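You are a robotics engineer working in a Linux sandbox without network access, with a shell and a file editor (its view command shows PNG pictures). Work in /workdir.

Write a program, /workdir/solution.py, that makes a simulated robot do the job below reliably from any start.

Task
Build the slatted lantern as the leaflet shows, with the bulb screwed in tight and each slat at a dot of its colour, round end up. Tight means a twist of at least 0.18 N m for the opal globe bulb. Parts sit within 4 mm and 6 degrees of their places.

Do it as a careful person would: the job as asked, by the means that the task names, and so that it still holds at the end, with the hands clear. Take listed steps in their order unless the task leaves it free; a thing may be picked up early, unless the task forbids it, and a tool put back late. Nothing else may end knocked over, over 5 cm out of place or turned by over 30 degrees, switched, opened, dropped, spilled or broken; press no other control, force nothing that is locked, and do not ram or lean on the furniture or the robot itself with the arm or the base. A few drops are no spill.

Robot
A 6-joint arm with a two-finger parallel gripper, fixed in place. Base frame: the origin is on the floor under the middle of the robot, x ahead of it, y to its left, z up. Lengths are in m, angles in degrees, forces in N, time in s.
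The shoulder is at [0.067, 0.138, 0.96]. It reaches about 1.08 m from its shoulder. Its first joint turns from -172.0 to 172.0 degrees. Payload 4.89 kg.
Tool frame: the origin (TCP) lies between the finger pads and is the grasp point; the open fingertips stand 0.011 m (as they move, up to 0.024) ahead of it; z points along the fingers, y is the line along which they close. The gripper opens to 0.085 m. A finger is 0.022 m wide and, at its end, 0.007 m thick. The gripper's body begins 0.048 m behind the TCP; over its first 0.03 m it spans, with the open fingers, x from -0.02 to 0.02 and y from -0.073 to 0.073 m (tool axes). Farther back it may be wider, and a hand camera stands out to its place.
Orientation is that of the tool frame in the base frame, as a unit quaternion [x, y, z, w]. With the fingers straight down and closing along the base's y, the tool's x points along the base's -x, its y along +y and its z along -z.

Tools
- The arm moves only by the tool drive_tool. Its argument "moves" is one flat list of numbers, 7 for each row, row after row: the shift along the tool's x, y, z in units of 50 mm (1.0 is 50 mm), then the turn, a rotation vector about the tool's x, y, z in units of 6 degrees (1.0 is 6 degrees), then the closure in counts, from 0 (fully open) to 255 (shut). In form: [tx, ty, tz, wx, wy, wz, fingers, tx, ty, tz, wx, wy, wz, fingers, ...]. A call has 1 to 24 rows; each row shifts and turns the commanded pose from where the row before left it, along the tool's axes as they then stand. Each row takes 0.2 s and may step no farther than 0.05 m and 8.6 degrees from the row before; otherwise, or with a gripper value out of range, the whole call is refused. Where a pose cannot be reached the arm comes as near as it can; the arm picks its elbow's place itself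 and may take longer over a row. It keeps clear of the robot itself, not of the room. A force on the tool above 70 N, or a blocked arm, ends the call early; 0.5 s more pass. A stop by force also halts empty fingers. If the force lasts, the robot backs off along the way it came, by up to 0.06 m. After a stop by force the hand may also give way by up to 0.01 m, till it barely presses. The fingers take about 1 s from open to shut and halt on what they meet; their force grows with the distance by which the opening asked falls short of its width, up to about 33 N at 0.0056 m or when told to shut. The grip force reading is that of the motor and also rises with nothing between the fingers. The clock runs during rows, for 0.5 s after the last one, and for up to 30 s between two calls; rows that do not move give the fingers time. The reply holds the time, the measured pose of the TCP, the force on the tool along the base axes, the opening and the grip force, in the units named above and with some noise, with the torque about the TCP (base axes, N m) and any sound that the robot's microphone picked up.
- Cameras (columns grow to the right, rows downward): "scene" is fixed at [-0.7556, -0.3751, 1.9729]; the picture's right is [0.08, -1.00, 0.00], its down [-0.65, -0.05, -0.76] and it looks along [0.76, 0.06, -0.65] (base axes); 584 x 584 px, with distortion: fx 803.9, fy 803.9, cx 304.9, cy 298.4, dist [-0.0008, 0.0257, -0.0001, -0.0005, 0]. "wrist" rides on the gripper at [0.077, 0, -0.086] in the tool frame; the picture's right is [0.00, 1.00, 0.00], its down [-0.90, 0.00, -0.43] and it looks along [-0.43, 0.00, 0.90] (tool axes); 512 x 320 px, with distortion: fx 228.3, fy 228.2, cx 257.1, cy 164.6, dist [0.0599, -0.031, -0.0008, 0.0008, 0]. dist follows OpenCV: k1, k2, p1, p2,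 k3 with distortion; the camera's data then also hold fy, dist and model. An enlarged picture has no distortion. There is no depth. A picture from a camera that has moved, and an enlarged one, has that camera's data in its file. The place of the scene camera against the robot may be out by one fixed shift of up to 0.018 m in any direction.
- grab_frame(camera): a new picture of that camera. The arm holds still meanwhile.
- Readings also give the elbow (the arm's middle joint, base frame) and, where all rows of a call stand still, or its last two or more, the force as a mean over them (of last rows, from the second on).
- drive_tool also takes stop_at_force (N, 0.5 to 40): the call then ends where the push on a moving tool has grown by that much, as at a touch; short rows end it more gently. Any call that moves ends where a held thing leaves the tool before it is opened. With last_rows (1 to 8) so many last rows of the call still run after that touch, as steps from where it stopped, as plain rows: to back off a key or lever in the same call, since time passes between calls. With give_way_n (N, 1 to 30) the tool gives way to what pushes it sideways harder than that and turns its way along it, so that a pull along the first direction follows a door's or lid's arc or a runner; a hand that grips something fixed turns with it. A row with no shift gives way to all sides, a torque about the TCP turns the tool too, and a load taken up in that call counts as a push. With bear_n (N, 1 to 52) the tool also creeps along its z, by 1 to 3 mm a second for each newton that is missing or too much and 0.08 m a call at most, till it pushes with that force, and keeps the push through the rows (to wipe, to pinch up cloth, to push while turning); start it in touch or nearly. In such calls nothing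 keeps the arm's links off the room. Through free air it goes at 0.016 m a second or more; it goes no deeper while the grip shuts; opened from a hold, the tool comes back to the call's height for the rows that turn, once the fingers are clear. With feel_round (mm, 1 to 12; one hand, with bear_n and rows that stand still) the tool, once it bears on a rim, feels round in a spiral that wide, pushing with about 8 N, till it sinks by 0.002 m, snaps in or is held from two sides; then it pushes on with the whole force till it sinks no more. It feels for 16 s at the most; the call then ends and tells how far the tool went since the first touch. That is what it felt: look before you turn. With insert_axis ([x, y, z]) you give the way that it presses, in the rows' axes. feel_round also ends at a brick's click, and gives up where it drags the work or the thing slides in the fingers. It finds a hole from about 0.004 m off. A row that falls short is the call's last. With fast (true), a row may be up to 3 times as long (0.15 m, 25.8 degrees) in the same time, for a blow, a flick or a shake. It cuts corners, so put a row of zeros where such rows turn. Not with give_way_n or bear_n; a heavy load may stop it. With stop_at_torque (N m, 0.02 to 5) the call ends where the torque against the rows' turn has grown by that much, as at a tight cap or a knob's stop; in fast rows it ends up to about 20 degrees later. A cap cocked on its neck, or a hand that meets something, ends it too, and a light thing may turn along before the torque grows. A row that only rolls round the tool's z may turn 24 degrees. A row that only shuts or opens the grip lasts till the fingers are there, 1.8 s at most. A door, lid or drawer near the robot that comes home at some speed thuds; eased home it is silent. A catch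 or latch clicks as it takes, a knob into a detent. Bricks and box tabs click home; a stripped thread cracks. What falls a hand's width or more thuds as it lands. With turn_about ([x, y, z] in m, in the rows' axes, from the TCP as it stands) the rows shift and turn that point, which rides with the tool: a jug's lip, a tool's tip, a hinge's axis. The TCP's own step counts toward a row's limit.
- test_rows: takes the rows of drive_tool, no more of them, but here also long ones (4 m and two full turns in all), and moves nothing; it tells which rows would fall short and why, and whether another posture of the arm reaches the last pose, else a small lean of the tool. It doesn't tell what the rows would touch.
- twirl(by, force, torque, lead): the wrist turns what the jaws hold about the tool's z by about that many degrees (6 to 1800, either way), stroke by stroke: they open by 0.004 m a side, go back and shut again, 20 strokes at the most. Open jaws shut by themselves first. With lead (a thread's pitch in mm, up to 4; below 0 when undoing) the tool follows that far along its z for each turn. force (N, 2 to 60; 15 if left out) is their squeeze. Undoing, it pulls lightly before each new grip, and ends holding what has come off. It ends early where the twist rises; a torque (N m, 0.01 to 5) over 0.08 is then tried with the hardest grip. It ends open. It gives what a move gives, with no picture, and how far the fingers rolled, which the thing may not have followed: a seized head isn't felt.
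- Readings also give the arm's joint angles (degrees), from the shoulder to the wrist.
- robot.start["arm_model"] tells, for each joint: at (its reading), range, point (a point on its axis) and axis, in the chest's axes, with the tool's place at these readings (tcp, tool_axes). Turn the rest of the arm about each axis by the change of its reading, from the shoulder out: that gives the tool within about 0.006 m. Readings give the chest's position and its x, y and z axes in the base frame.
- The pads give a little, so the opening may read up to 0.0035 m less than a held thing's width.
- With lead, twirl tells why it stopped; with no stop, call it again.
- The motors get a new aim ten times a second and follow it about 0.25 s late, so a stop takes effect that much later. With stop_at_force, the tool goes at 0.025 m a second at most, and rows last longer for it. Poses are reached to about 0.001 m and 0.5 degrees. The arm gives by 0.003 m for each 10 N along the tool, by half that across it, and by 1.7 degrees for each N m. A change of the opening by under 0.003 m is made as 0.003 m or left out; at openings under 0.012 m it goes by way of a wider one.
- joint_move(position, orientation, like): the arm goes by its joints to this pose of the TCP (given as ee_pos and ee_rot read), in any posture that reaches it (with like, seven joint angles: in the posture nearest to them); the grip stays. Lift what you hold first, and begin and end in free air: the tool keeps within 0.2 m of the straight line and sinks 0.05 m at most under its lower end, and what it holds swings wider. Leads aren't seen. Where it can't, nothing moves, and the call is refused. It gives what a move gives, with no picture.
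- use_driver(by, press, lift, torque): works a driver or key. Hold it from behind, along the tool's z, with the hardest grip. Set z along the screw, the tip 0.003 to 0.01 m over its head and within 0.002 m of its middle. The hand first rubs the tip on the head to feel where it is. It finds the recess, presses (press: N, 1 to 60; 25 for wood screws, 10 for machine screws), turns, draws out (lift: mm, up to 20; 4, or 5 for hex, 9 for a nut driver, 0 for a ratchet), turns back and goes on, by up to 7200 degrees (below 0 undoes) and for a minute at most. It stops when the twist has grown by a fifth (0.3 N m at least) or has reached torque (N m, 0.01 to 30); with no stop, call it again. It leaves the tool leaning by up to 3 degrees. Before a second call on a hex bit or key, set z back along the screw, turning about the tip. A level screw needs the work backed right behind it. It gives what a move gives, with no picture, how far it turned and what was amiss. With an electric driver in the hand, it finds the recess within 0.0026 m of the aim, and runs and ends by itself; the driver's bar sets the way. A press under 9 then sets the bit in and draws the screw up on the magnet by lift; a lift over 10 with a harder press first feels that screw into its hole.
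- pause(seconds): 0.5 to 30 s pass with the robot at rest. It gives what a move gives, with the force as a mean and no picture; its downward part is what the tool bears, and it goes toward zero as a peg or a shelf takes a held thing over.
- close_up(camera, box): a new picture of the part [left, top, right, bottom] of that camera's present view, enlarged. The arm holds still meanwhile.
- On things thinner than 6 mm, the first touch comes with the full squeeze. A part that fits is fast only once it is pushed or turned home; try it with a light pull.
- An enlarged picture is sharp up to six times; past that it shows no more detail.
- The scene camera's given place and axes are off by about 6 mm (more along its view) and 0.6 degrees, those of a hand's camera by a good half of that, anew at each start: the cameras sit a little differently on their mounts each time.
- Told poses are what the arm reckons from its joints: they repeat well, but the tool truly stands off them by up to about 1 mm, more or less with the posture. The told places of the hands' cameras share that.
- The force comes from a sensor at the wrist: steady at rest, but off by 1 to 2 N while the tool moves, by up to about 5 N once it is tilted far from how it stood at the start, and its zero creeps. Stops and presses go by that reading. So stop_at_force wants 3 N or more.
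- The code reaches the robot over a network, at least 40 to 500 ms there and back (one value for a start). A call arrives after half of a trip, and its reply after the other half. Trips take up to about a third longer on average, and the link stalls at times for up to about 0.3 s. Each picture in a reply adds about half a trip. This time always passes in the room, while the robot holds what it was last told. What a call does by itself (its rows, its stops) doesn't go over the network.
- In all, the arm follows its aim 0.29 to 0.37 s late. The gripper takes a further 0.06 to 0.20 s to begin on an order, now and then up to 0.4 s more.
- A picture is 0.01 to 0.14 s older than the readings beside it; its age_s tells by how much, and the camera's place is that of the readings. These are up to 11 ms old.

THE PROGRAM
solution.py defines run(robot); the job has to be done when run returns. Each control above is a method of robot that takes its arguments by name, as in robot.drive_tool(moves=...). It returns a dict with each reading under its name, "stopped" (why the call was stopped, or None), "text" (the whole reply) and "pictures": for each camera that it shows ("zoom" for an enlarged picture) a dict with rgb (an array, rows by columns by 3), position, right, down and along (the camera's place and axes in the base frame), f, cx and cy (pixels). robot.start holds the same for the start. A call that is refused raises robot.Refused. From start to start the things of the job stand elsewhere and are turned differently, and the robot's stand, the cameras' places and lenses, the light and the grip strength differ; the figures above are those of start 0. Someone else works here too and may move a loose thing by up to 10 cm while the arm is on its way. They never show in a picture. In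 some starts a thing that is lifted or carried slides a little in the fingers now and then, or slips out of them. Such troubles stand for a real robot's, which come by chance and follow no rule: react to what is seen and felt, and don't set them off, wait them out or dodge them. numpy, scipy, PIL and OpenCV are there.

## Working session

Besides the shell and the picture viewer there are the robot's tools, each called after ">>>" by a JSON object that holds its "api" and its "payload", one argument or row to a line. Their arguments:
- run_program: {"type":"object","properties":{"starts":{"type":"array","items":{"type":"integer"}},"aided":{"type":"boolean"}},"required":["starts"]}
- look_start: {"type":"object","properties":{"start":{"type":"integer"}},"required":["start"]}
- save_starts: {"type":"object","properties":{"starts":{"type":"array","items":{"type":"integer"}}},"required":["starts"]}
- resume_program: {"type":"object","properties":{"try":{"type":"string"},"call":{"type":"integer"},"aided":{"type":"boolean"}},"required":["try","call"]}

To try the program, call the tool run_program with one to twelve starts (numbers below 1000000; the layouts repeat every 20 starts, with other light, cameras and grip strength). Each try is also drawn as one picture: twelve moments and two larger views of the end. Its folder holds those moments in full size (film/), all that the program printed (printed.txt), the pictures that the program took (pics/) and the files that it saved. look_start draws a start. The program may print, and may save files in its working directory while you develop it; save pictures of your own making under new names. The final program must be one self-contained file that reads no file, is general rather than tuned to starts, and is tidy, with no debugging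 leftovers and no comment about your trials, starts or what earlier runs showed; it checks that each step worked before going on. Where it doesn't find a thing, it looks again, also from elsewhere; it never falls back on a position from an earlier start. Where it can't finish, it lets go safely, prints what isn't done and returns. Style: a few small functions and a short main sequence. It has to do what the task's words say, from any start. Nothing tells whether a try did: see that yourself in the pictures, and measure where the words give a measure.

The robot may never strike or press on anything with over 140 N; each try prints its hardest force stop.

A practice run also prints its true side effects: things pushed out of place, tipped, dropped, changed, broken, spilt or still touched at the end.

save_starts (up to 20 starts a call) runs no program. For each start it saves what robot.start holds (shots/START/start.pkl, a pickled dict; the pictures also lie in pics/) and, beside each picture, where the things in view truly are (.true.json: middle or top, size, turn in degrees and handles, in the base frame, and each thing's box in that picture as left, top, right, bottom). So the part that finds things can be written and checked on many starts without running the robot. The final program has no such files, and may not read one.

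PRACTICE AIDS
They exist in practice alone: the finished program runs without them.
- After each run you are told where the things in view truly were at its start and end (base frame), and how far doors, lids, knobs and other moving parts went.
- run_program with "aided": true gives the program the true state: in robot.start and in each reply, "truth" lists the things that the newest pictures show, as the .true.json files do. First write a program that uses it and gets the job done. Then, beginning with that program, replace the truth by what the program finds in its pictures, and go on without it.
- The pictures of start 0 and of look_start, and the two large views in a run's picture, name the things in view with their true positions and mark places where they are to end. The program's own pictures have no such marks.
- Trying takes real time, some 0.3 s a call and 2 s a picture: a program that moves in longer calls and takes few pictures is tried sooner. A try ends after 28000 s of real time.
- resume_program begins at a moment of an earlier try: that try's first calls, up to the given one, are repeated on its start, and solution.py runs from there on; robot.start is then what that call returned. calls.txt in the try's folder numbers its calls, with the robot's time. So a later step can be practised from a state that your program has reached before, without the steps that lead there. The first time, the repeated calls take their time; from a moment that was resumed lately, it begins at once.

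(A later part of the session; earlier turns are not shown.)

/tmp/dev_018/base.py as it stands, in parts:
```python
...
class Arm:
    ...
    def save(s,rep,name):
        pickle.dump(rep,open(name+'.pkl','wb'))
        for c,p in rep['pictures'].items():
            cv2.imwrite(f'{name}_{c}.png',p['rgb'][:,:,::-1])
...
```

>>> {"api": "run_program", "payload": {
  "starts": [72,73,74,75,76,77,78,79,80,81,82,83],
  "aided": false
}}

```text
start 72: the program ran to its end; ended at 784 s after 420 calls; force stops 0; side effects: none; picture: runs/049_start72/film.png
truly, at the start (base frame, m): diffuser tube middle [0.201, -0.455, 0.809], turned -135.0 degrees; red slat middle [0.616, -0.188, 0.834], turned -45.0 degrees; plain slat middle [0.316, -0.375, 0.834], turned -45.0 degrees; blue slat middle [0.586, -0.218, 0.834], turned -45.0 degrees; red slat middle [0.346, -0.345, 0.834], turned -45.0 degrees; plain slat middle [0.287, -0.405, 0.834], turned -45.0 degrees; blue slat middle [0.646, -0.159, 0.834], turned -45.0 degrees; red slat middle [0.53, -0.162, 0.834], turned -45.0 degrees; plain slat middle [0.343, -0.461, 0.834], turned -45.0 degrees; blue slat middle [0.403, -0.402, 0.834], turned -45.0 degrees; red slat middle [0.373, -0.432, 0.834], turned -45.0 degrees; plain slat middle [0.56, -0.132, 0.834], turned -45.0 degrees; blue slat middle [0.589, -0.102, 0.834], turned -45.0 degrees; lantern lid middle [0.308, -0.553, 0.782], turned -135.0 degrees; opal globe bulb middle [0.678, -0.063, 0.791], turned -135.0 degrees; lantern foot middle [0.484, -0.3, 0.791], turned -135.0 degrees
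truly, at the end (base frame, m): diffuser tube middle [0.483, -0.3, 0.835], turned -135.0 degrees; plain slat middle [0.443, -0.29, 0.84], turned -104.0 degrees; blue slat middle [0.524, -0.288, 0.84], turned -73.0 degrees; red slat middle [0.453, -0.271, 0.84], turned -134.0 degrees; plain slat middle [0.524, -0.31, 0.84], turned -105.0 degrees; red slat middle [0.514, -0.268, 0.84], turned -44.0 degrees; plain slat middle [0.474, -0.341, 0.84], turned -13.0 degrees; blue slat middle [0.472, -0.259, 0.84], turned 16.0 degrees; red slat middle [0.455, -0.33, 0.84], turned -43.0 degrees; plain slat middle [0.494, -0.259, 0.84], turned -14.0 degrees; blue slat middle [0.443, -0.312, 0.84], turned -74.0 degrees; lantern lid middle [0.484, -0.3, 0.924], turned -135.0 degrees; lantern foot middle [0.484, -0.3, 0.791], turned -134.0 degrees; grey craft board middle [0.477, -0.293, 0.76], turned -135.0 degrees

start 73: the program ran to its end; ended at 902 s after 428 calls; force stops 0; side effects: none; picture: runs/049_start73/film.png
truly, at the start (base frame, m): diffuser tube middle [0.378, -0.42, 0.809], turned -135.0 degrees; red slat middle [0.793, -0.153, 0.834], turned -45.0 degrees; plain slat middle [0.493, -0.34, 0.834], turned -45.0 degrees; blue slat middle [0.763, -0.183, 0.834], turned -45.0 degrees; red slat middle [0.523, -0.31, 0.834], turned -45.0 degrees; plain slat middle [0.463, -0.37, 0.834], turned -45.0 degrees; blue slat middle [0.823, -0.123, 0.834], turned -45.0 degrees; red slat middle [0.707, -0.126, 0.834], turned -45.0 degrees; plain slat middle [0.52, -0.426, 0.834], turned -45.0 degrees; blue slat middle [0.579, -0.367, 0.834], turned -45.0 degrees; red slat middle [0.55, -0.396, 0.834], turned -45.0 degrees; plain slat middle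 [0.736, -0.097, 0.834], turned -45.0 degrees; blue slat middle [0.766, -0.067, 0.834], turned -45.0 degrees; lantern lid middle [0.485, -0.518, 0.782], turned -135.0 degrees; opal globe bulb middle [0.855, -0.028, 0.791], turned -135.0 degrees
truly, at the end (base frame, m): diffuser tube middle [0.661, -0.264, 0.835], turned -135.0 degrees; plain slat middle [0.619, -0.255, 0.84], turned -103.0 degrees; blue slat middle [0.701, -0.253, 0.84], turned -73.0 degrees; red slat middle [0.63, -0.236, 0.84], turned -134.0 degrees; blue slat middle [0.62, -0.276, 0.84], turned -73.0 degrees; red slat middle [0.689, -0.234, 0.84], turned -44.0 degrees; plain slat middle [0.65, -0.305, 0.84], turned -13.0 degrees; blue slat middle [0.649, -0.224, 0.84], turned 17.0 degrees; red slat middle [0.631, -0.295, 0.84], turned -43.0 degrees; plain slat middle [0.67, -0.224, 0.84], turned -13.0 degrees; blue slat middle [0.672, -0.305, 0.84], turned 16.0 degrees; lantern lid middle [0.66, -0.264, 0.924], turned -139.0 degrees; lantern foot middle [0.66, -0.264, 0.791], turned -134.0 degrees; grey craft board middle [0.653, -0.257, 0.76], turned -135.0 degrees

start 74: the program ran to its end; ended at 905 s after 439 calls; force stops 0; side effects: none; picture: runs/049_start74/film.png
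truly, at the start (base frame, m): diffuser tube middle [0.272, -0.597, 0.809], turned -135.0 degrees; red slat middle [0.687, -0.33, 0.834], turned -45.0 degrees; plain slat middle [0.387, -0.517, 0.834], turned -45.0 degrees; blue slat middle [0.657, -0.36, 0.834], turned -45.0 degrees; red slat middle [0.417, -0.487, 0.834], turned -45.0 degrees; plain slat middle [0.357, -0.546, 0.834], turned -45.0 degrees; blue slat middle [0.717, -0.3, 0.834], turned -45.0 degrees; red slat middle [0.601, -0.303, 0.834], turned -45.0 degrees; plain slat middle [0.414, -0.603, 0.834], turned -45.0 degrees; blue slat middle [0.473, -0.543, 0.834], turned -45.0 degrees; red slat middle [0.444, -0.573, 0.834], turned -45.0 degrees; plain slat middle [0.63, -0.273, 0.834], turned -45.0 degrees; blue slat middle [0.66, -0.244, 0.834], turned -45.0 degrees; lantern lid middle [0.379, -0.694, 0.782], turned -135.0 degrees; opal globe bulb middle [0.748, -0.205, 0.791], turned -135.0 degrees
truly, at the end (base frame, m): diffuser tube middle [0.554, -0.441, 0.835], turned -135.0 degrees; plain slat middle [0.513, -0.431, 0.84], turned -104.0 degrees; red slat middle [0.524, -0.412, 0.84], turned -134.0 degrees; blue slat middle [0.514, -0.453, 0.84], turned -73.0 degrees; plain slat middle [0.544, -0.482, 0.84], turned -14.0 degrees; blue slat middle [0.542, -0.401, 0.84], turned 16.0 degrees; red slat middle [0.526, -0.472, 0.84], turned -43.0 degrees; plain slat middle [0.564, -0.401, 0.84], turned -14.0 degrees; blue slat middle [0.566, -0.482, 0.84], turned 16.0 degrees; lantern lid middle [0.554, -0.441, 0.924], turned -135.0 degrees; lantern foot middle [0.554, -0.441, 0.791], turned -134.0 degrees; grey craft board middle [0.547, -0.434, 0.76], turned -135.0 degrees

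start 75: the program ran to its end; ended at 815 s after 428 calls; force stops 0; side effects: none; picture: runs/049_start75/film.png
truly, at the start (base frame, m): diffuser tube middle [0.413, -0.455, 0.809], turned -135.0 degrees; red slat middle [0.828, -0.188, 0.834], turned -45.0 degrees; plain slat middle [0.529, -0.375, 0.834], turned -45.0 degrees; blue slat middle [0.799, -0.218, 0.834], turned -45.0 degrees; red slat middle [0.558, -0.345, 0.834], turned -45.0 degrees; plain slat middle [0.499, -0.405, 0.834], turned -45.0 degrees; blue slat middle [0.858, -0.159, 0.834], turned -45.0 degrees; red slat middle [0.742, -0.162, 0.834], turned -45.0 degrees; plain slat middle [0.555, -0.461, 0.834], turned -45.0 degrees; blue slat middle [0.615, -0.402, 0.834], turned -45.0 degrees; red slat middle [0.585, -0.432, 0.834], turned -45.0 degrees; plain slat middle [0.772, -0.132, 0.834], turned -45.0 degrees; blue slat middle [0.801, -0.102, 0.834], turned -45.0 degrees; lantern lid middle [0.52, -0.553, 0.782], turned -135.0 degrees; opal globe bulb middle [0.89, -0.063, 0.791], turned -135.0 degrees; lantern foot middle [0.696, -0.3, 0.791], turned -135.0 degrees
truly, at the end (base frame, m): diffuser tube middle [0.695, -0.299, 0.835], turned -135.0 degrees; plain slat middle [0.655, -0.29, 0.84], turned -103.0 degrees; blue slat middle [0.736, -0.288, 0.84], turned -73.0 degrees; red slat middle [0.665, -0.271, 0.84], turned -134.0 degrees; blue slat middle [0.655, -0.312, 0.84], turned -74.0 degrees; red slat middle [0.725, -0.269, 0.84], turned -44.0 degrees; plain slat middle [0.686, -0.341, 0.84], turned -14.0 degrees; blue slat middle [0.684, -0.259, 0.84], turned 16.0 degrees; red slat middle [0.667, -0.331, 0.84], turned -43.0 degrees; plain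 slat middle [0.706, -0.259, 0.84], turned -14.0 degrees; lantern lid middle [0.695, -0.301, 0.924], turned -135.0 degrees; lantern foot middle [0.696, -0.3, 0.791], turned -134.0 degrees; grey craft board middle [0.689, -0.293, 0.76], turned -135.0 degrees

start 76: the program ran to its end; ended at 936 s after 520 calls; force stops 0; side effects: none; picture: runs/049_start76/film.png
truly, at the start (base frame, m): diffuser tube middle [0.236, -0.491, 0.809], turned -135.0 degrees; red slat middle [0.652, -0.224, 0.834], turned -45.0 degrees; plain slat middle [0.352, -0.411, 0.834], turned -45.0 degrees; blue slat middle [0.622, -0.254, 0.834], turned -45.0 degrees; red slat middle [0.381, -0.381, 0.834], turned -45.0 degrees; plain slat middle [0.322, -0.44, 0.834], turned -45.0 degrees; blue slat middle [0.681, -0.194, 0.834], turned -45.0 degrees; red slat middle [0.565, -0.197, 0.834], turned -45.0 degrees; plain slat middle [0.379, -0.497, 0.834], turned -45.0 degrees; blue slat middle [0.438, -0.437, 0.834], turned -45.0 degrees; red slat middle [0.408, -0.467, 0.834], turned -45.0 degrees; plain slat middle [0.595, -0.167, 0.834], turned -45.0 degrees; blue slat middle [0.625, -0.138, 0.834], turned -45.0 degrees; lantern lid middle [0.344, -0.588, 0.782], turned -135.0 degrees; opal globe bulb middle [0.713, -0.099, 0.791], turned -135.0 degrees; lantern foot middle [0.519, -0.335, 0.791], turned -135.0 degrees
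truly, at the end (base frame, m): diffuser tube middle [0.518, -0.335, 0.835], turned -134.0 degrees; plain slat middle [0.478, -0.325, 0.84], turned -104.0 degrees; blue slat middle [0.559, -0.323, 0.84], turned -73.0 degrees; red slat middle [0.488, -0.306, 0.84], turned -134.0 degrees; plain slat middle [0.56, -0.345, 0.84], turned -104.0 degrees; blue slat middle [0.479, -0.347, 0.84], turned -73.0 degrees; red slat middle [0.548, -0.305, 0.84], turned -43.0 degrees; plain slat middle [0.509, -0.377, 0.84], turned -14.0 degrees; blue slat middle [0.507, -0.295, 0.84], turned 16.0 degrees; red slat middle [0.49, -0.366, 0.84], turned -44.0 degrees; plain slat middle [0.529, -0.294, 0.84], turned -13.0 degrees; lantern lid middle [0.518, -0.335, 0.924], turned -135.0 degrees; lantern foot middle [0.519, -0.335, 0.791], turned -134.0 degrees; grey craft board middle [0.512, -0.328, 0.76], turned -135.0 degrees
trying again: the hand did not arrive (stopped in row 4: the held thing left the tool; the commanded pose is now the measured one)

start 77: the program ran to its end; ended at 824 s after 440 calls; force stops 0; side effects: none; picture: runs/049_start77/film.png
truly, at the start (base frame, m): diffuser tube middle [0.272, -0.385, 0.809], turned -135.0 degrees; red slat middle [0.687, -0.118, 0.834], turned -45.0 degrees; plain slat middle [0.387, -0.304, 0.834], turned -45.0 degrees; blue slat middle [0.657, -0.147, 0.834], turned -45.0 degrees; red slat middle [0.417, -0.275, 0.834], turned -45.0 degrees; plain slat middle [0.357, -0.334, 0.834], turned -45.0 degrees; blue slat middle [0.717, -0.088, 0.834], turned -45.0 degrees; red slat middle [0.601, -0.091, 0.834], turned -45.0 degrees; plain slat middle [0.414, -0.391, 0.834], turned -45.0 degrees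; blue slat middle [0.473, -0.331, 0.834], turned -45.0 degrees; red slat middle [0.444, -0.361, 0.834], turned -45.0 degrees; plain slat middle [0.63, -0.061, 0.834], turned -45.0 degrees; blue slat middle [0.66, -0.032, 0.834], turned -45.0 degrees; lantern lid middle [0.379, -0.482, 0.782], turned -135.0 degrees; opal globe bulb middle [0.748, 0.007, 0.791], turned -135.0 degrees; lantern foot middle [0.554, -0.229, 0.791], turned -135.0 degrees
truly, at the end (base frame, m): diffuser tube middle [0.554, -0.229, 0.835], turned -135.0 degrees; red slat middle [0.585, -0.258, 0.84], turned -134.0 degrees; plain slat middle [0.513, -0.219, 0.84], turned -104.0 degrees; blue slat middle [0.595, -0.217, 0.84], turned -73.0 degrees; red slat middle [0.524, -0.2, 0.84], turned -133.0 degrees; blue slat middle [0.513, -0.241, 0.84], turned -73.0 degrees; red slat middle [0.583, -0.199, 0.84], turned -43.0 degrees; plain slat middle [0.544, -0.271, 0.84], turned -14.0 degrees; blue slat middle [0.542, -0.189, 0.84], turned 17.0 degrees; red slat middle [0.525, -0.26, 0.84], turned -43.0 degrees; plain slat middle [0.564, -0.188, 0.84], turned -13.0 degrees; lantern lid middle [0.554, -0.23, 0.924], turned -135.0 degrees; lantern foot middle [0.554, -0.229, 0.791], turned -134.0 degrees; grey craft board middle [0.547, -0.222, 0.76], turned -135.0 degrees

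start 78: the program ran to its end; ended at 796 s after 430 calls; force stops 0; side effects: none; picture: runs/049_start78/film.png
truly, at the start (base frame, m): diffuser tube middle [0.378, -0.42, 0.809], turned -135.0 degrees; red slat middle [0.793, -0.153, 0.834], turned -45.0 degrees; plain slat middle [0.493, -0.34, 0.834], turned -45.0 degrees; blue slat middle [0.763, -0.183, 0.834], turned -45.0 degrees; red slat middle [0.523, -0.31, 0.834], turned -45.0 degrees; plain slat middle [0.463, -0.37, 0.834], turned -45.0 degrees; blue slat middle [0.823, -0.123, 0.834], turned -45.0 degrees; red slat middle [0.707, -0.126, 0.834], turned -45.0 degrees; plain slat middle [0.52, -0.426, 0.834], turned -45.0 degrees; blue slat middle [0.579, -0.367, 0.834], turned -45.0 degrees; red slat middle [0.55, -0.396, 0.834], turned -45.0 degrees; plain slat middle [0.736, -0.097, 0.834], turned -45.0 degrees; blue slat middle [0.766, -0.067, 0.834], turned -45.0 degrees; lantern lid middle [0.485, -0.518, 0.782], turned -135.0 degrees; opal globe bulb middle [0.855, -0.028, 0.791], turned -135.0 degrees
truly, at the end (base frame, m): diffuser tube middle [0.66, -0.264, 0.835], turned -135.0 degrees; plain slat middle [0.62, -0.254, 0.84], turned -104.0 degrees; blue slat middle [0.701, -0.253, 0.84], turned -74.0 degrees; red slat middle [0.63, -0.236, 0.84], turned -133.0 degrees; blue slat middle [0.62, -0.276, 0.84], turned -74.0 degrees; red slat middle [0.689, -0.234, 0.84], turned -44.0 degrees; plain slat middle [0.65, -0.305, 0.84], turned -14.0 degrees; blue slat middle [0.648, -0.224, 0.84], turned 16.0 degrees; red slat middle [0.631, -0.295, 0.84], turned -44.0 degrees; plain slat middle [0.67, -0.224, 0.84], turned -13.0 degrees; blue slat middle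 [0.672, -0.305, 0.84], turned 16.0 degrees; lantern lid middle [0.66, -0.264, 0.924], turned -135.0 degrees; lantern foot middle [0.66, -0.264, 0.791], turned -134.0 degrees; grey craft board middle [0.653, -0.257, 0.76], turned -135.0 degrees

start 79: the program ran to its end; ended at 783 s after 426 calls; force stops 0; side effects: none; picture: runs/049_start79/film.png
truly, at the start (base frame, m): diffuser tube middle [0.236, -0.491, 0.809], turned -135.0 degrees; red slat middle [0.652, -0.224, 0.834], turned -45.0 degrees; plain slat middle [0.352, -0.411, 0.834], turned -45.0 degrees; blue slat middle [0.622, -0.254, 0.834], turned -45.0 degrees; red slat middle [0.381, -0.381, 0.834], turned -45.0 degrees; plain slat middle [0.322, -0.44, 0.834], turned -45.0 degrees; blue slat middle [0.681, -0.194, 0.834], turned -45.0 degrees; red slat middle [0.565, -0.197, 0.834], turned -45.0 degrees; plain slat middle [0.379, -0.497, 0.834], turned -45.0 degrees; blue slat middle [0.438, -0.437, 0.834], turned -45.0 degrees; red slat middle [0.408, -0.467, 0.834], turned -45.0 degrees; plain slat middle [0.595, -0.167, 0.834], turned -45.0 degrees; blue slat middle [0.625, -0.138, 0.834], turned -45.0 degrees; lantern lid middle [0.344, -0.588, 0.782], turned -135.0 degrees; opal globe bulb middle [0.713, -0.099, 0.791], turned -135.0 degrees
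truly, at the end (base frame, m): diffuser tube middle [0.519, -0.334, 0.835], turned -135.0 degrees; plain slat middle [0.478, -0.325, 0.84], turned -104.0 degrees; blue slat middle [0.559, -0.323, 0.84], turned -73.0 degrees; red slat middle [0.488, -0.306, 0.84], turned -133.0 degrees; blue slat middle [0.479, -0.347, 0.84], turned -73.0 degrees; red slat middle [0.549, -0.304, 0.84], turned -44.0 degrees; plain slat middle [0.509, -0.376, 0.84], turned -15.0 degrees; blue slat middle [0.507, -0.295, 0.84], turned 17.0 degrees; red slat middle [0.49, -0.365, 0.84], turned -44.0 degrees; plain slat middle [0.529, -0.294, 0.84], turned -14.0 degrees; lantern lid middle [0.519, -0.335, 0.924], turned -135.0 degrees; lantern foot middle [0.519, -0.335, 0.791], turned -134.0 degrees; grey craft board middle [0.512, -0.328, 0.76], turned -135.0 degrees

start 80: the program ran to its end; ended at 1407 s after 699 calls; force stops 0; side effects: none; picture: runs/049_start80/film.png
truly, at the start (base frame, m): diffuser tube middle [0.236, -0.491, 0.809], turned -135.0 degrees; red slat middle [0.652, -0.224, 0.834], turned -45.0 degrees; plain slat middle [0.352, -0.411, 0.834], turned -45.0 degrees; blue slat middle [0.622, -0.254, 0.834], turned -45.0 degrees; red slat middle [0.381, -0.381, 0.834], turned -45.0 degrees; plain slat middle [0.322, -0.44, 0.834], turned -45.0 degrees; blue slat middle [0.681, -0.194, 0.834], turned -45.0 degrees; red slat middle [0.565, -0.197, 0.834], turned -45.0 degrees; plain slat middle [0.379, -0.497, 0.834], turned -45.0 degrees; blue slat middle [0.438, -0.437, 0.834], turned -45.0 degrees; red slat middle [0.408, -0.467, 0.834], turned -45.0 degrees; plain slat middle [0.595, -0.167, 0.834], turned -45.0 degrees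; blue slat middle [0.625, -0.138, 0.834], turned -45.0 degrees; lantern lid middle [0.344, -0.588, 0.782], turned -135.0 degrees; opal globe bulb middle [0.713, -0.099, 0.791], turned -135.0 degrees; lantern foot middle [0.519, -0.335, 0.791], turned -135.0 degrees
truly, at the end (base frame, m): diffuser tube middle [0.519, -0.335, 0.835], turned -135.0 degrees; plain slat middle [0.478, -0.325, 0.84], turned 76.0 degrees; blue slat middle [0.561, -0.323, 0.84], turned -74.0 degrees; red slat middle [0.489, -0.306, 0.84], turned -134.0 degrees; blue slat middle [0.477, -0.347, 0.84], turned -74.0 degrees; plain slat middle [0.509, -0.376, 0.84], turned -14.0 degrees; blue slat middle [0.507, -0.294, 0.84], turned 16.0 degrees; red slat middle [0.489, -0.367, 0.84], turned -44.0 degrees; plain slat middle [0.529, -0.293, 0.84], turned -14.0 degrees; blue slat middle [0.531, -0.376, 0.84], turned 16.0 degrees; lantern lid middle [0.518, -0.334, 0.924], turned -140.0 degrees; lantern foot middle [0.519, -0.335, 0.791], turned -134.0 degrees; grey craft board middle [0.512, -0.328, 0.76], turned -135.0 degrees
trying again: the hand did not arrive (stopped in row 7: the held thing left the tool; the commanded pose is now the measured one)
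trying again: the hand did not arrive (stopped in row 23: the held thing left the tool; the commanded pose is now the measured one)
trying again: the lid did not go into its seat

start 81: the program ran to its end; ended at 922 s after 438 calls; force stops 0; side effects: none; picture: runs/049_start81/film.png
truly, at the start (base frame, m): diffuser tube middle [0.307, -0.561, 0.809], turned -135.0 degrees; red slat middle [0.722, -0.295, 0.834], turned -45.0 degrees; plain slat middle [0.422, -0.481, 0.834], turned -45.0 degrees; blue slat middle [0.693, -0.324, 0.834], turned -45.0 degrees; red slat middle [0.452, -0.452, 0.834], turned -45.0 degrees; plain slat middle [0.393, -0.511, 0.834], turned -45.0 degrees; blue slat middle [0.752, -0.265, 0.834], turned -45.0 degrees; red slat middle [0.636, -0.268, 0.834], turned -45.0 degrees; plain slat middle [0.449, -0.568, 0.834], turned -45.0 degrees; blue slat middle [0.509, -0.508, 0.834], turned -45.0 degrees; red slat middle [0.479, -0.538, 0.834], turned -45.0 degrees; plain slat middle [0.666, -0.238, 0.834], turned -45.0 degrees; blue slat middle [0.695, -0.208, 0.834], turned -45.0 degrees; lantern lid middle [0.414, -0.659, 0.782], turned -135.0 degrees; opal globe bulb middle [0.784, -0.169, 0.791], turned -135.0 degrees; lantern foot middle [0.59, -0.406, 0.791], turned -135.0 degrees
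truly, at the end (base frame, m): diffuser tube middle [0.589, -0.405, 0.835], turned -135.0 degrees; plain slat middle [0.549, -0.396, 0.84], turned -104.0 degrees; blue slat middle [0.63, -0.394, 0.84], turned -74.0 degrees; red slat middle [0.559, -0.377, 0.84], turned -134.0 degrees; blue slat middle [0.549, -0.417, 0.84], turned -74.0 degrees; red slat middle [0.619, -0.376, 0.84], turned -44.0 degrees; plain slat middle [0.58, -0.447, 0.84], turned -14.0 degrees; blue slat middle [0.578, -0.365, 0.84], turned 16.0 degrees; red slat middle [0.56, -0.436, 0.84], turned -43.0 degrees; plain slat middle [0.6, -0.365, 0.84], turned -14.0 degrees; blue slat middle [0.602, -0.446, 0.84], turned 16.0 degrees; lantern lid middle [0.59, -0.405, 0.924], turned -135.0 degrees; lantern foot middle [0.59, -0.406, 0.791], turned -134.0 degrees; grey craft board middle [0.583, -0.399, 0.76], turned -135.0 degrees

start 82: the program ran to its end; ended at 991 s after 451 calls; force stops 0; side effects: none; picture: runs/049_start82/film.png
truly, at the start (base frame, m): diffuser tube middle [0.271, -0.455, 0.809], turned -135.0 degrees; red slat middle [0.687, -0.189, 0.834], turned -45.0 degrees; plain slat middle [0.387, -0.375, 0.834], turned -45.0 degrees; blue slat middle [0.657, -0.218, 0.834], turned -45.0 degrees; red slat middle [0.417, -0.346, 0.834], turned -45.0 degrees; plain slat middle [0.357, -0.405, 0.834], turned -45.0 degrees; blue slat middle [0.717, -0.159, 0.834], turned -45.0 degrees; red slat middle [0.601, -0.162, 0.834], turned -45.0 degrees; plain slat middle [0.414, -0.462, 0.834], turned -45.0 degrees; blue slat middle [0.473, -0.402, 0.834], turned -45.0 degrees; red slat middle [0.444, -0.432, 0.834], turned -45.0 degrees; plain slat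 middle [0.63, -0.132, 0.834], turned -45.0 degrees; blue slat middle [0.66, -0.102, 0.834], turned -45.0 degrees; lantern lid middle [0.379, -0.553, 0.782], turned -135.0 degrees; opal globe bulb middle [0.748, -0.063, 0.791], turned -135.0 degrees; lantern foot middle [0.554, -0.3, 0.791], turned -135.0 degrees
truly, at the end (base frame, m): diffuser tube middle [0.554, -0.299, 0.835], turned -135.0 degrees; plain slat middle [0.512, -0.29, 0.84], turned -104.0 degrees; blue slat middle [0.594, -0.288, 0.84], turned -73.0 degrees; red slat middle [0.524, -0.271, 0.84], turned -133.0 degrees; blue slat middle [0.566, -0.341, 0.84], turned 16.0 degrees; red slat middle [0.584, -0.268, 0.84], turned -44.0 degrees; plain slat middle [0.544, -0.341, 0.84], turned -14.0 degrees; blue slat middle [0.542, -0.259, 0.84], turned 16.0 degrees; red slat middle [0.525, -0.33, 0.84], turned -43.0 degrees; plain slat middle [0.564, -0.259, 0.84], turned -13.0 degrees; blue slat middle [0.514, -0.312, 0.84], turned -74.0 degrees; lantern lid middle [0.555, -0.3, 0.924], turned -135.0 degrees; lantern foot middle [0.554, -0.3, 0.791], turned -134.0 degrees; grey craft board middle [0.547, -0.293, 0.76], turned -135.0 degrees
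trying again: the hand did not arrive (stopped in row 7: the held thing left the tool; the commanded pose is now the measured one)

start 83: the program ran to its end; ended at 764 s after 433 calls; force stops 0; side effects: none; picture: runs/049_start83/film.png
truly, at the start (base frame, m): diffuser tube middle [0.378, -0.42, 0.809], turned -135.0 degrees; red slat middle [0.793, -0.153, 0.834], turned -45.0 degrees; plain slat middle [0.493, -0.34, 0.834], turned -45.0 degrees; blue slat middle [0.763, -0.183, 0.834], turned -45.0 degrees; red slat middle [0.523, -0.31, 0.834], turned -45.0 degrees; plain slat middle [0.463, -0.37, 0.834], turned -45.0 degrees; blue slat middle [0.823, -0.124, 0.834], turned -45.0 degrees; red slat middle [0.707, -0.126, 0.834], turned -45.0 degrees; plain slat middle [0.52, -0.426, 0.834], turned -45.0 degrees; blue slat middle [0.579, -0.367, 0.834], turned -45.0 degrees; red slat middle [0.55, -0.397, 0.834], turned -45.0 degrees; plain slat middle [0.736, -0.097, 0.834], turned -45.0 degrees; blue slat middle [0.766, -0.067, 0.834], turned -45.0 degrees; lantern lid middle [0.485, -0.518, 0.782], turned -135.0 degrees; opal globe bulb middle [0.855, -0.028, 0.791], turned -135.0 degrees; lantern foot middle [0.66, -0.265, 0.791], turned -135.0 degrees
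truly, at the end (base frame, m): diffuser tube middle [0.66, -0.264, 0.835], turned -135.0 degrees; plain slat middle [0.62, -0.255, 0.84], turned -103.0 degrees; blue slat middle [0.701, -0.253, 0.84], turned -74.0 degrees; red slat middle [0.629, -0.234, 0.84], turned -134.0 degrees; blue slat middle [0.62, -0.276, 0.84], turned -73.0 degrees; red slat middle [0.689, -0.234, 0.84], turned -43.0 degrees; plain slat middle [0.651, -0.305, 0.84], turned -13.0 degrees; blue slat middle [0.648, -0.224, 0.84], turned 17.0 degrees; red slat middle [0.631, -0.295, 0.84], turned -44.0 degrees; plain slat middle [0.67, -0.224, 0.84], turned -14.0 degrees; blue slat middle [0.673, -0.306, 0.84], turned 16.0 degrees; lantern lid middle [0.66, -0.263, 0.924], turned -135.0 degrees; lantern foot middle [0.66, -0.265, 0.791], turned -134.0 degrees; grey craft board middle [0.653, -0.258, 0.76], turned -135.0 degrees
```

View /workdir/runs/049_start80/film.png

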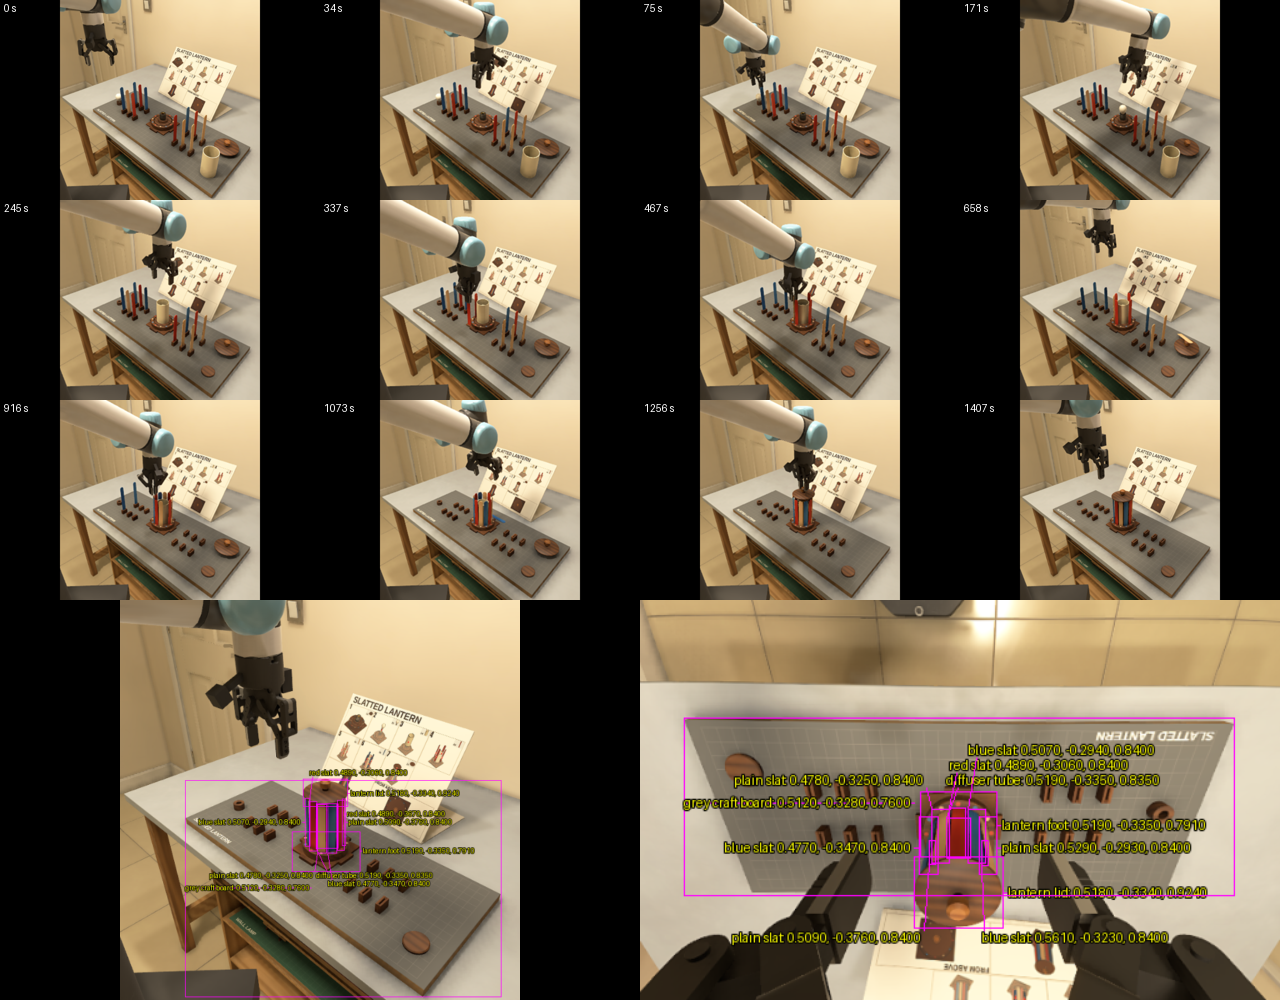

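```bash
cd /workdir; ls runs/049_start80 runs/049_start80/film; ls runs/049_start80/pics | wc -l; cat runs/049_start80/printed.txt; tail -70 runs/049_start80/calls.txt | cut -c1-200
```

```text
runs/049_start80:
calls.txt
film
film.png
pics
printed.txt
solution.py

runs/049_start80/film:
00_0s.png
01_34s.png
02_75s.png
03_171s.png
04_245s.png
05_337s.png
06_467s.png
07_658s.png
08_916s.png
09_1073s.png
10_1256s.png
11_1407s.png
422
trying again: the hand did not arrive (stopped in row 7: the held thing left the tool; the commanded pose is now the measured one)
trying again: the hand did not arrive (stopped in row 23: the held thing left the tool; the commanded pose is now the measured one)
trying again: the lid did not go into its seat
630 1255.7 s drive_tool
631 1258.1 s drive_tool
632 1259.9 s drive_tool
633 1262.4 s drive_tool
634 1264.2 s drive_tool
635 1266.6 s drive_tool
636 1268.5 s drive_tool
637 1270.2 s drive_tool
638 1273.8 s drive_tool
639 1276.8 s drive_tool
640 1280.3 s drive_tool
641 1282.2 s drive_tool
642 1284.5 s drive_tool
643 1286.3 s drive_tool
644 1288.7 s drive_tool
645 1290.6 s drive_tool
646 1292.8 s drive_tool
647 1294.6 s drive_tool
648 1296.9 s drive_tool
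649 1298.7 s drive_tool
650 1301.0 s drive_tool
651 1302.8 s drive_tool
652 1305.2 s drive_tool
653 1307.1 s drive_tool
654 1308.8 s drive_tool
655 1310.0 s drive_tool
656 1312.7 s drive_tool
657 1315.5 s drive_tool
658 1319.3 s drive_tool
659 1319.6 s close_up
660 1323.6 s drive_tool
661 1323.9 s grab_frame
662 1326.3 s drive_tool
663 1326.5 s grab_frame
664 1328.9 s drive_tool
665 1329.2 s grab_frame
666 1331.1 s drive_tool
667 1331.4 s grab_frame
668 1333.7 s drive_tool
669 1334.0 s grab_frame
670 1336.4 s drive_tool
671 1336.6 s grab_frame
672 1344.0 s drive_tool
673 1346.2 s drive_tool
674 1347.9 s drive_tool
675 1348.1 s close_up
676 1354.0 s drive_tool
677 1355.2 s drive_tool
678 1355.5 s close_up
679 1359.3 s drive_tool
680 1362.5 s drive_tool
681 1364.2 s drive_tool
682 1365.8 s drive_tool
683 1371.8 s drive_tool
684 1373.1 s drive_tool
685 1377.0 s drive_tool
686 1381.5 s drive_tool
687 1383.0 s drive_tool
688 1384.4 s drive_tool
689 1385.9 s drive_tool
690 1387.3 s drive_tool
691 1391.2 s drive_tool
692 1391.5 s close_up
693 1397.3 s drive_tool
694 1398.5 s drive_tool
695 1398.8 s close_up
696 1400.2 s drive_tool
697 1401.2 s drive_tool
698 1404.9 s drive_tool
699 1407.1 s drive_tool
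```

```bash
cd /workdir; grep -n -E "close_up|grab_frame" runs/049_start80/calls.txt | tail -32 | cut -c1-60 | tr '\n' ';'; echo; ls runs/049_start80/pics | grep png | tail -30 | tr '\n' ' '; sed -n 612,632p runs/049_start80/calls.txt | tr '\n' ';'; cat dev/mont.py
```

```text
526:526 1058.6 s close_up;528:528 1061.6 s close_up;530:530 1064.3 s close_up;564:564 1118.3 s close_up;566:566 1120.9 s close_up;568:568 1123.9 s close_up;570:570 1126.6 s close_up;581:581 1152.4 s close_up;584:584 1162.0 s close_up;586:586 1164.4 s close_up;589:589 1168.5 s close_up;591:591 1170.8 s close_up;596:596 1181.0 s close_up;598:598 1184.7 s grab_frame;600:600 1187.3 s grab_frame;602:602 1190.0 s grab_frame;604:604 1192.2 s grab_frame;606:606 1194.9 s grab_frame;608:608 1197.5 s grab_frame;612:612 1208.9 s close_up;615:615 1216.2 s close_up;659:659 1319.6 s close_up;661:661 1323.9 s grab_frame;663:663 1326.5 s grab_frame;665:665 1329.2 s grab_frame;667:667 1331.4 s grab_frame;669:669 1334.0 s grab_frame;671:671 1336.6 s grab_frame;675:675 1348.1 s close_up;678:678 1355.5 s close_up;692:692 1391.5 s close_up;695:695 1398.8 s close_up;
579_zoom.png 614_zoom.png 616_zoom.png 618_zoom.png 620_zoom.png 632_zoom.png 635_zoom.png 637_zoom.png 640_zoom.png 642_zoom.png 647_zoom.png 649_wrist.png 651_wrist.png 653_wrist.png 656_wrist.png 658_wrist.png 660_wrist.png 664_zoom.png 667_zoom.png 712_zoom.png 715_wrist.png 717_wrist.png 719_wrist.png 721_wrist.png 723_wrist.png 725_wrist.png 729_zoom.png 732_zoom.png 746_zoom.png 750_zoom.png 612 1208.9 s close_up;613 1214.8 s drive_tool;614 1216.0 s drive_tool;615 1216.2 s close_up;616 1220.1 s drive_tool;617 1223.3 s drive_tool;618 1225.1 s drive_tool;619 1226.8 s drive_tool;620 1232.7 s drive_tool;621 1233.7 s drive_tool;622 1237.6 s drive_tool;623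 1241.2 s drive_tool;624 1243.0 s drive_tool;625 1245.5 s drive_tool;626 1247.3 s drive_tool;627 1249.7 s drive_tool;628 1251.5 s drive_tool;629 1253.9 s drive_tool;630 1255.7 s drive_tool;631 1258.1 s drive_tool;632 1259.9 s drive_tool;import sys
from PIL import Image
# usage: mont.py cols scale files...
cols=int(sys.argv[1]); sc=float(sys.argv[2]); ims=[Image.open(f).convert('RGB') for f in sys.argv[3:]]
ims=[i.resize((int(i.width*sc),int(i.height*sc)),Image.BICUBIC) for i in ims]
w=max(i.width for i in ims); h=max(i.height for i in ims)
W=Image.new('RGB',(w*cols,h*((len(ims)+cols-1)//cols)))
for k,i in enumerate(ims): W.paste(i,((k%cols)*w,(k//cols)*h))
W.save('/tmp/m.png')
```

```bash
cd /workdir/runs/049_start80/pics; python /workdir/dev/mont.py 3 0.9 647_zoom.png 664_zoom.png 667_zoom.png 712_zoom.png 729_zoom.png 732_zoom.png 746_zoom.png 750_zoom.png ../film/10_1256s.png
```

```text
(no output)
```

View /tmp/m.png

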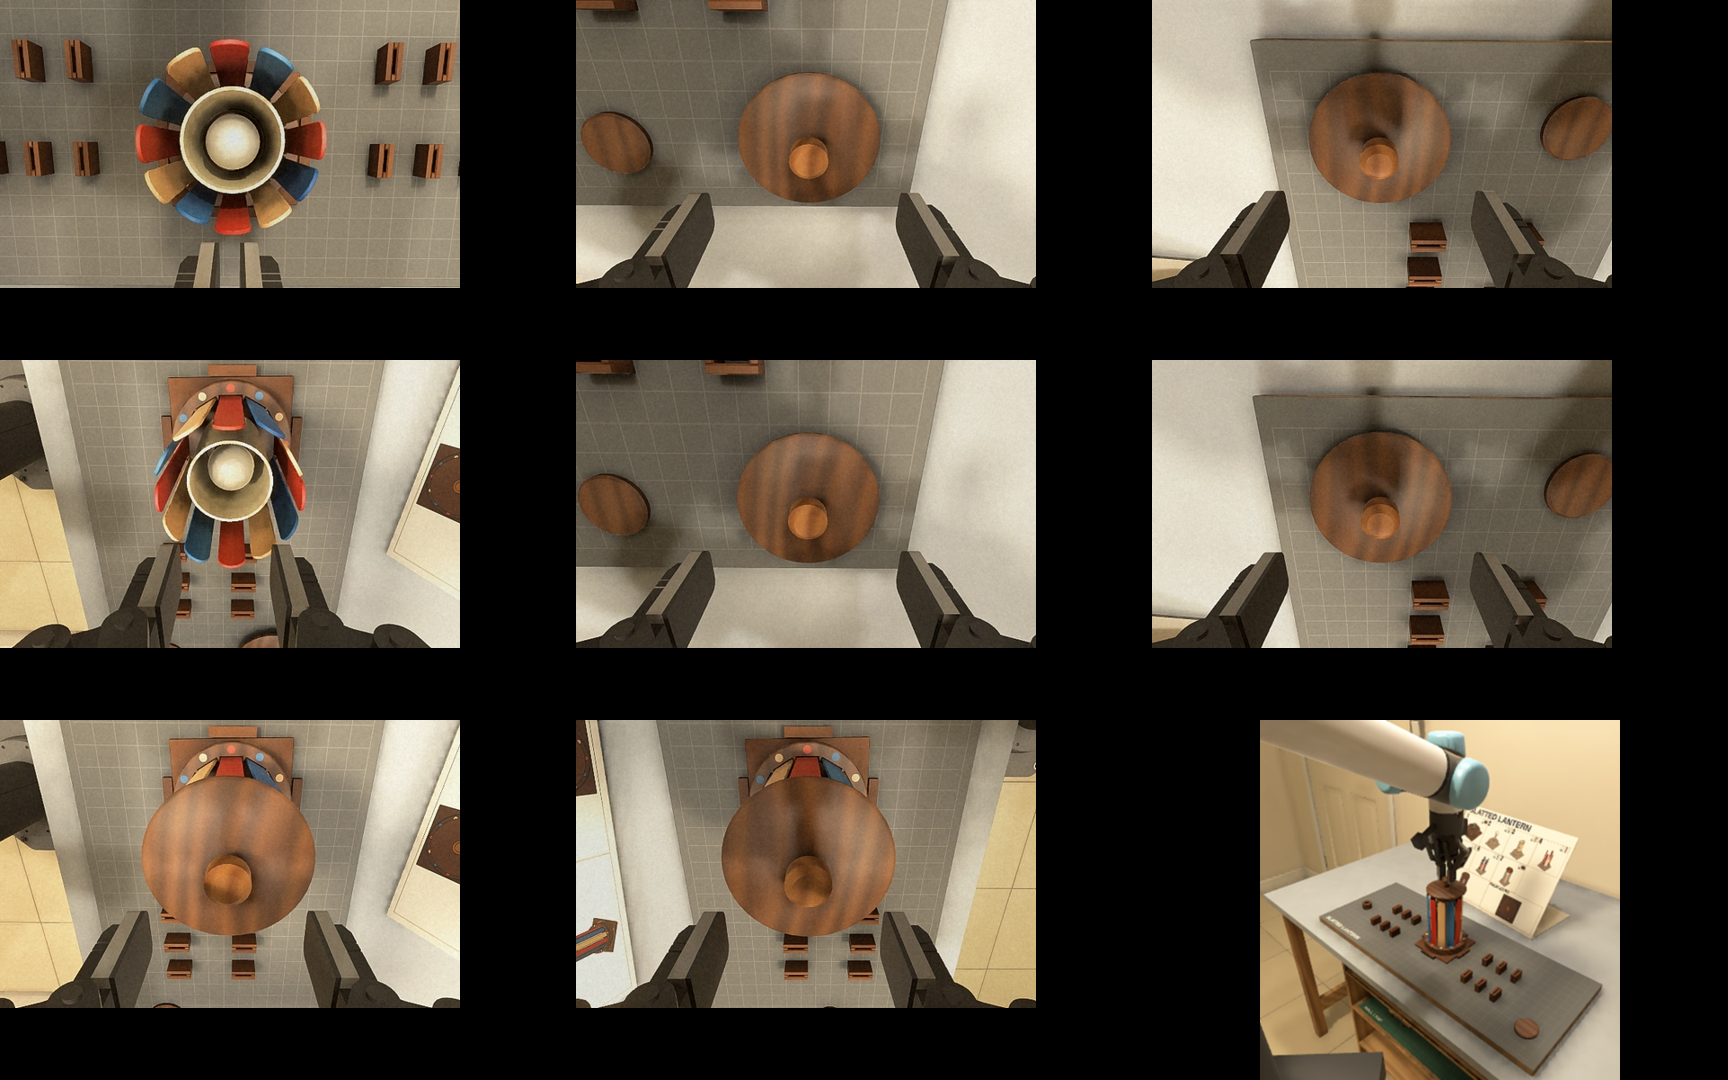

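```bash
cd /workdir; cat > /tmp/ends.py <<'EOF'
import glob,sys,os
from PIL import Image, ImageDraw
runs=sorted(glob.glob(f'/workdir/runs/{sys.argv[1]}_start*'))
W=Image.new('RGB',(4*500,((len(runs)+3)//4)*260))
for k,r in enumerate(runs):
    fs=sorted(glob.glob(r+'/pics/*.png'),key=lambda f:int(os.path.basename(f).split('_')[0]))
    last=max(i for i,f in enumerate(fs) if 'wrist' in f)
    i=last
    while 'wrist' in fs[i]: i-=1
    im=Image.open(fs[i]).convert('RGB'); w,h=im.size
    top=im.crop((w//2-130,h//2-135,w//2+130,h//2+125))
    end=Image.open(sorted(glob.glob(r+'/film/*.png'))[-1]).convert('RGB'); w,h=end.size
    end=end.crop((int(w*.25),int(h*.28),int(w*.80),int(h*.88))).resize((240,260))
    W.paste(top,((k%4)*500,(k//4)*260)); W.paste(end,((k%4)*500+260,(k//4)*260))
    ImageDraw.Draw(W).text(((k%4)*500+4,(k//4)*260+4),r.split('_')[-1],fill='yellow')
W.save('/tmp/m.png')
EOF
python /tmp/ends.py 049
```

```text
(no output)
```

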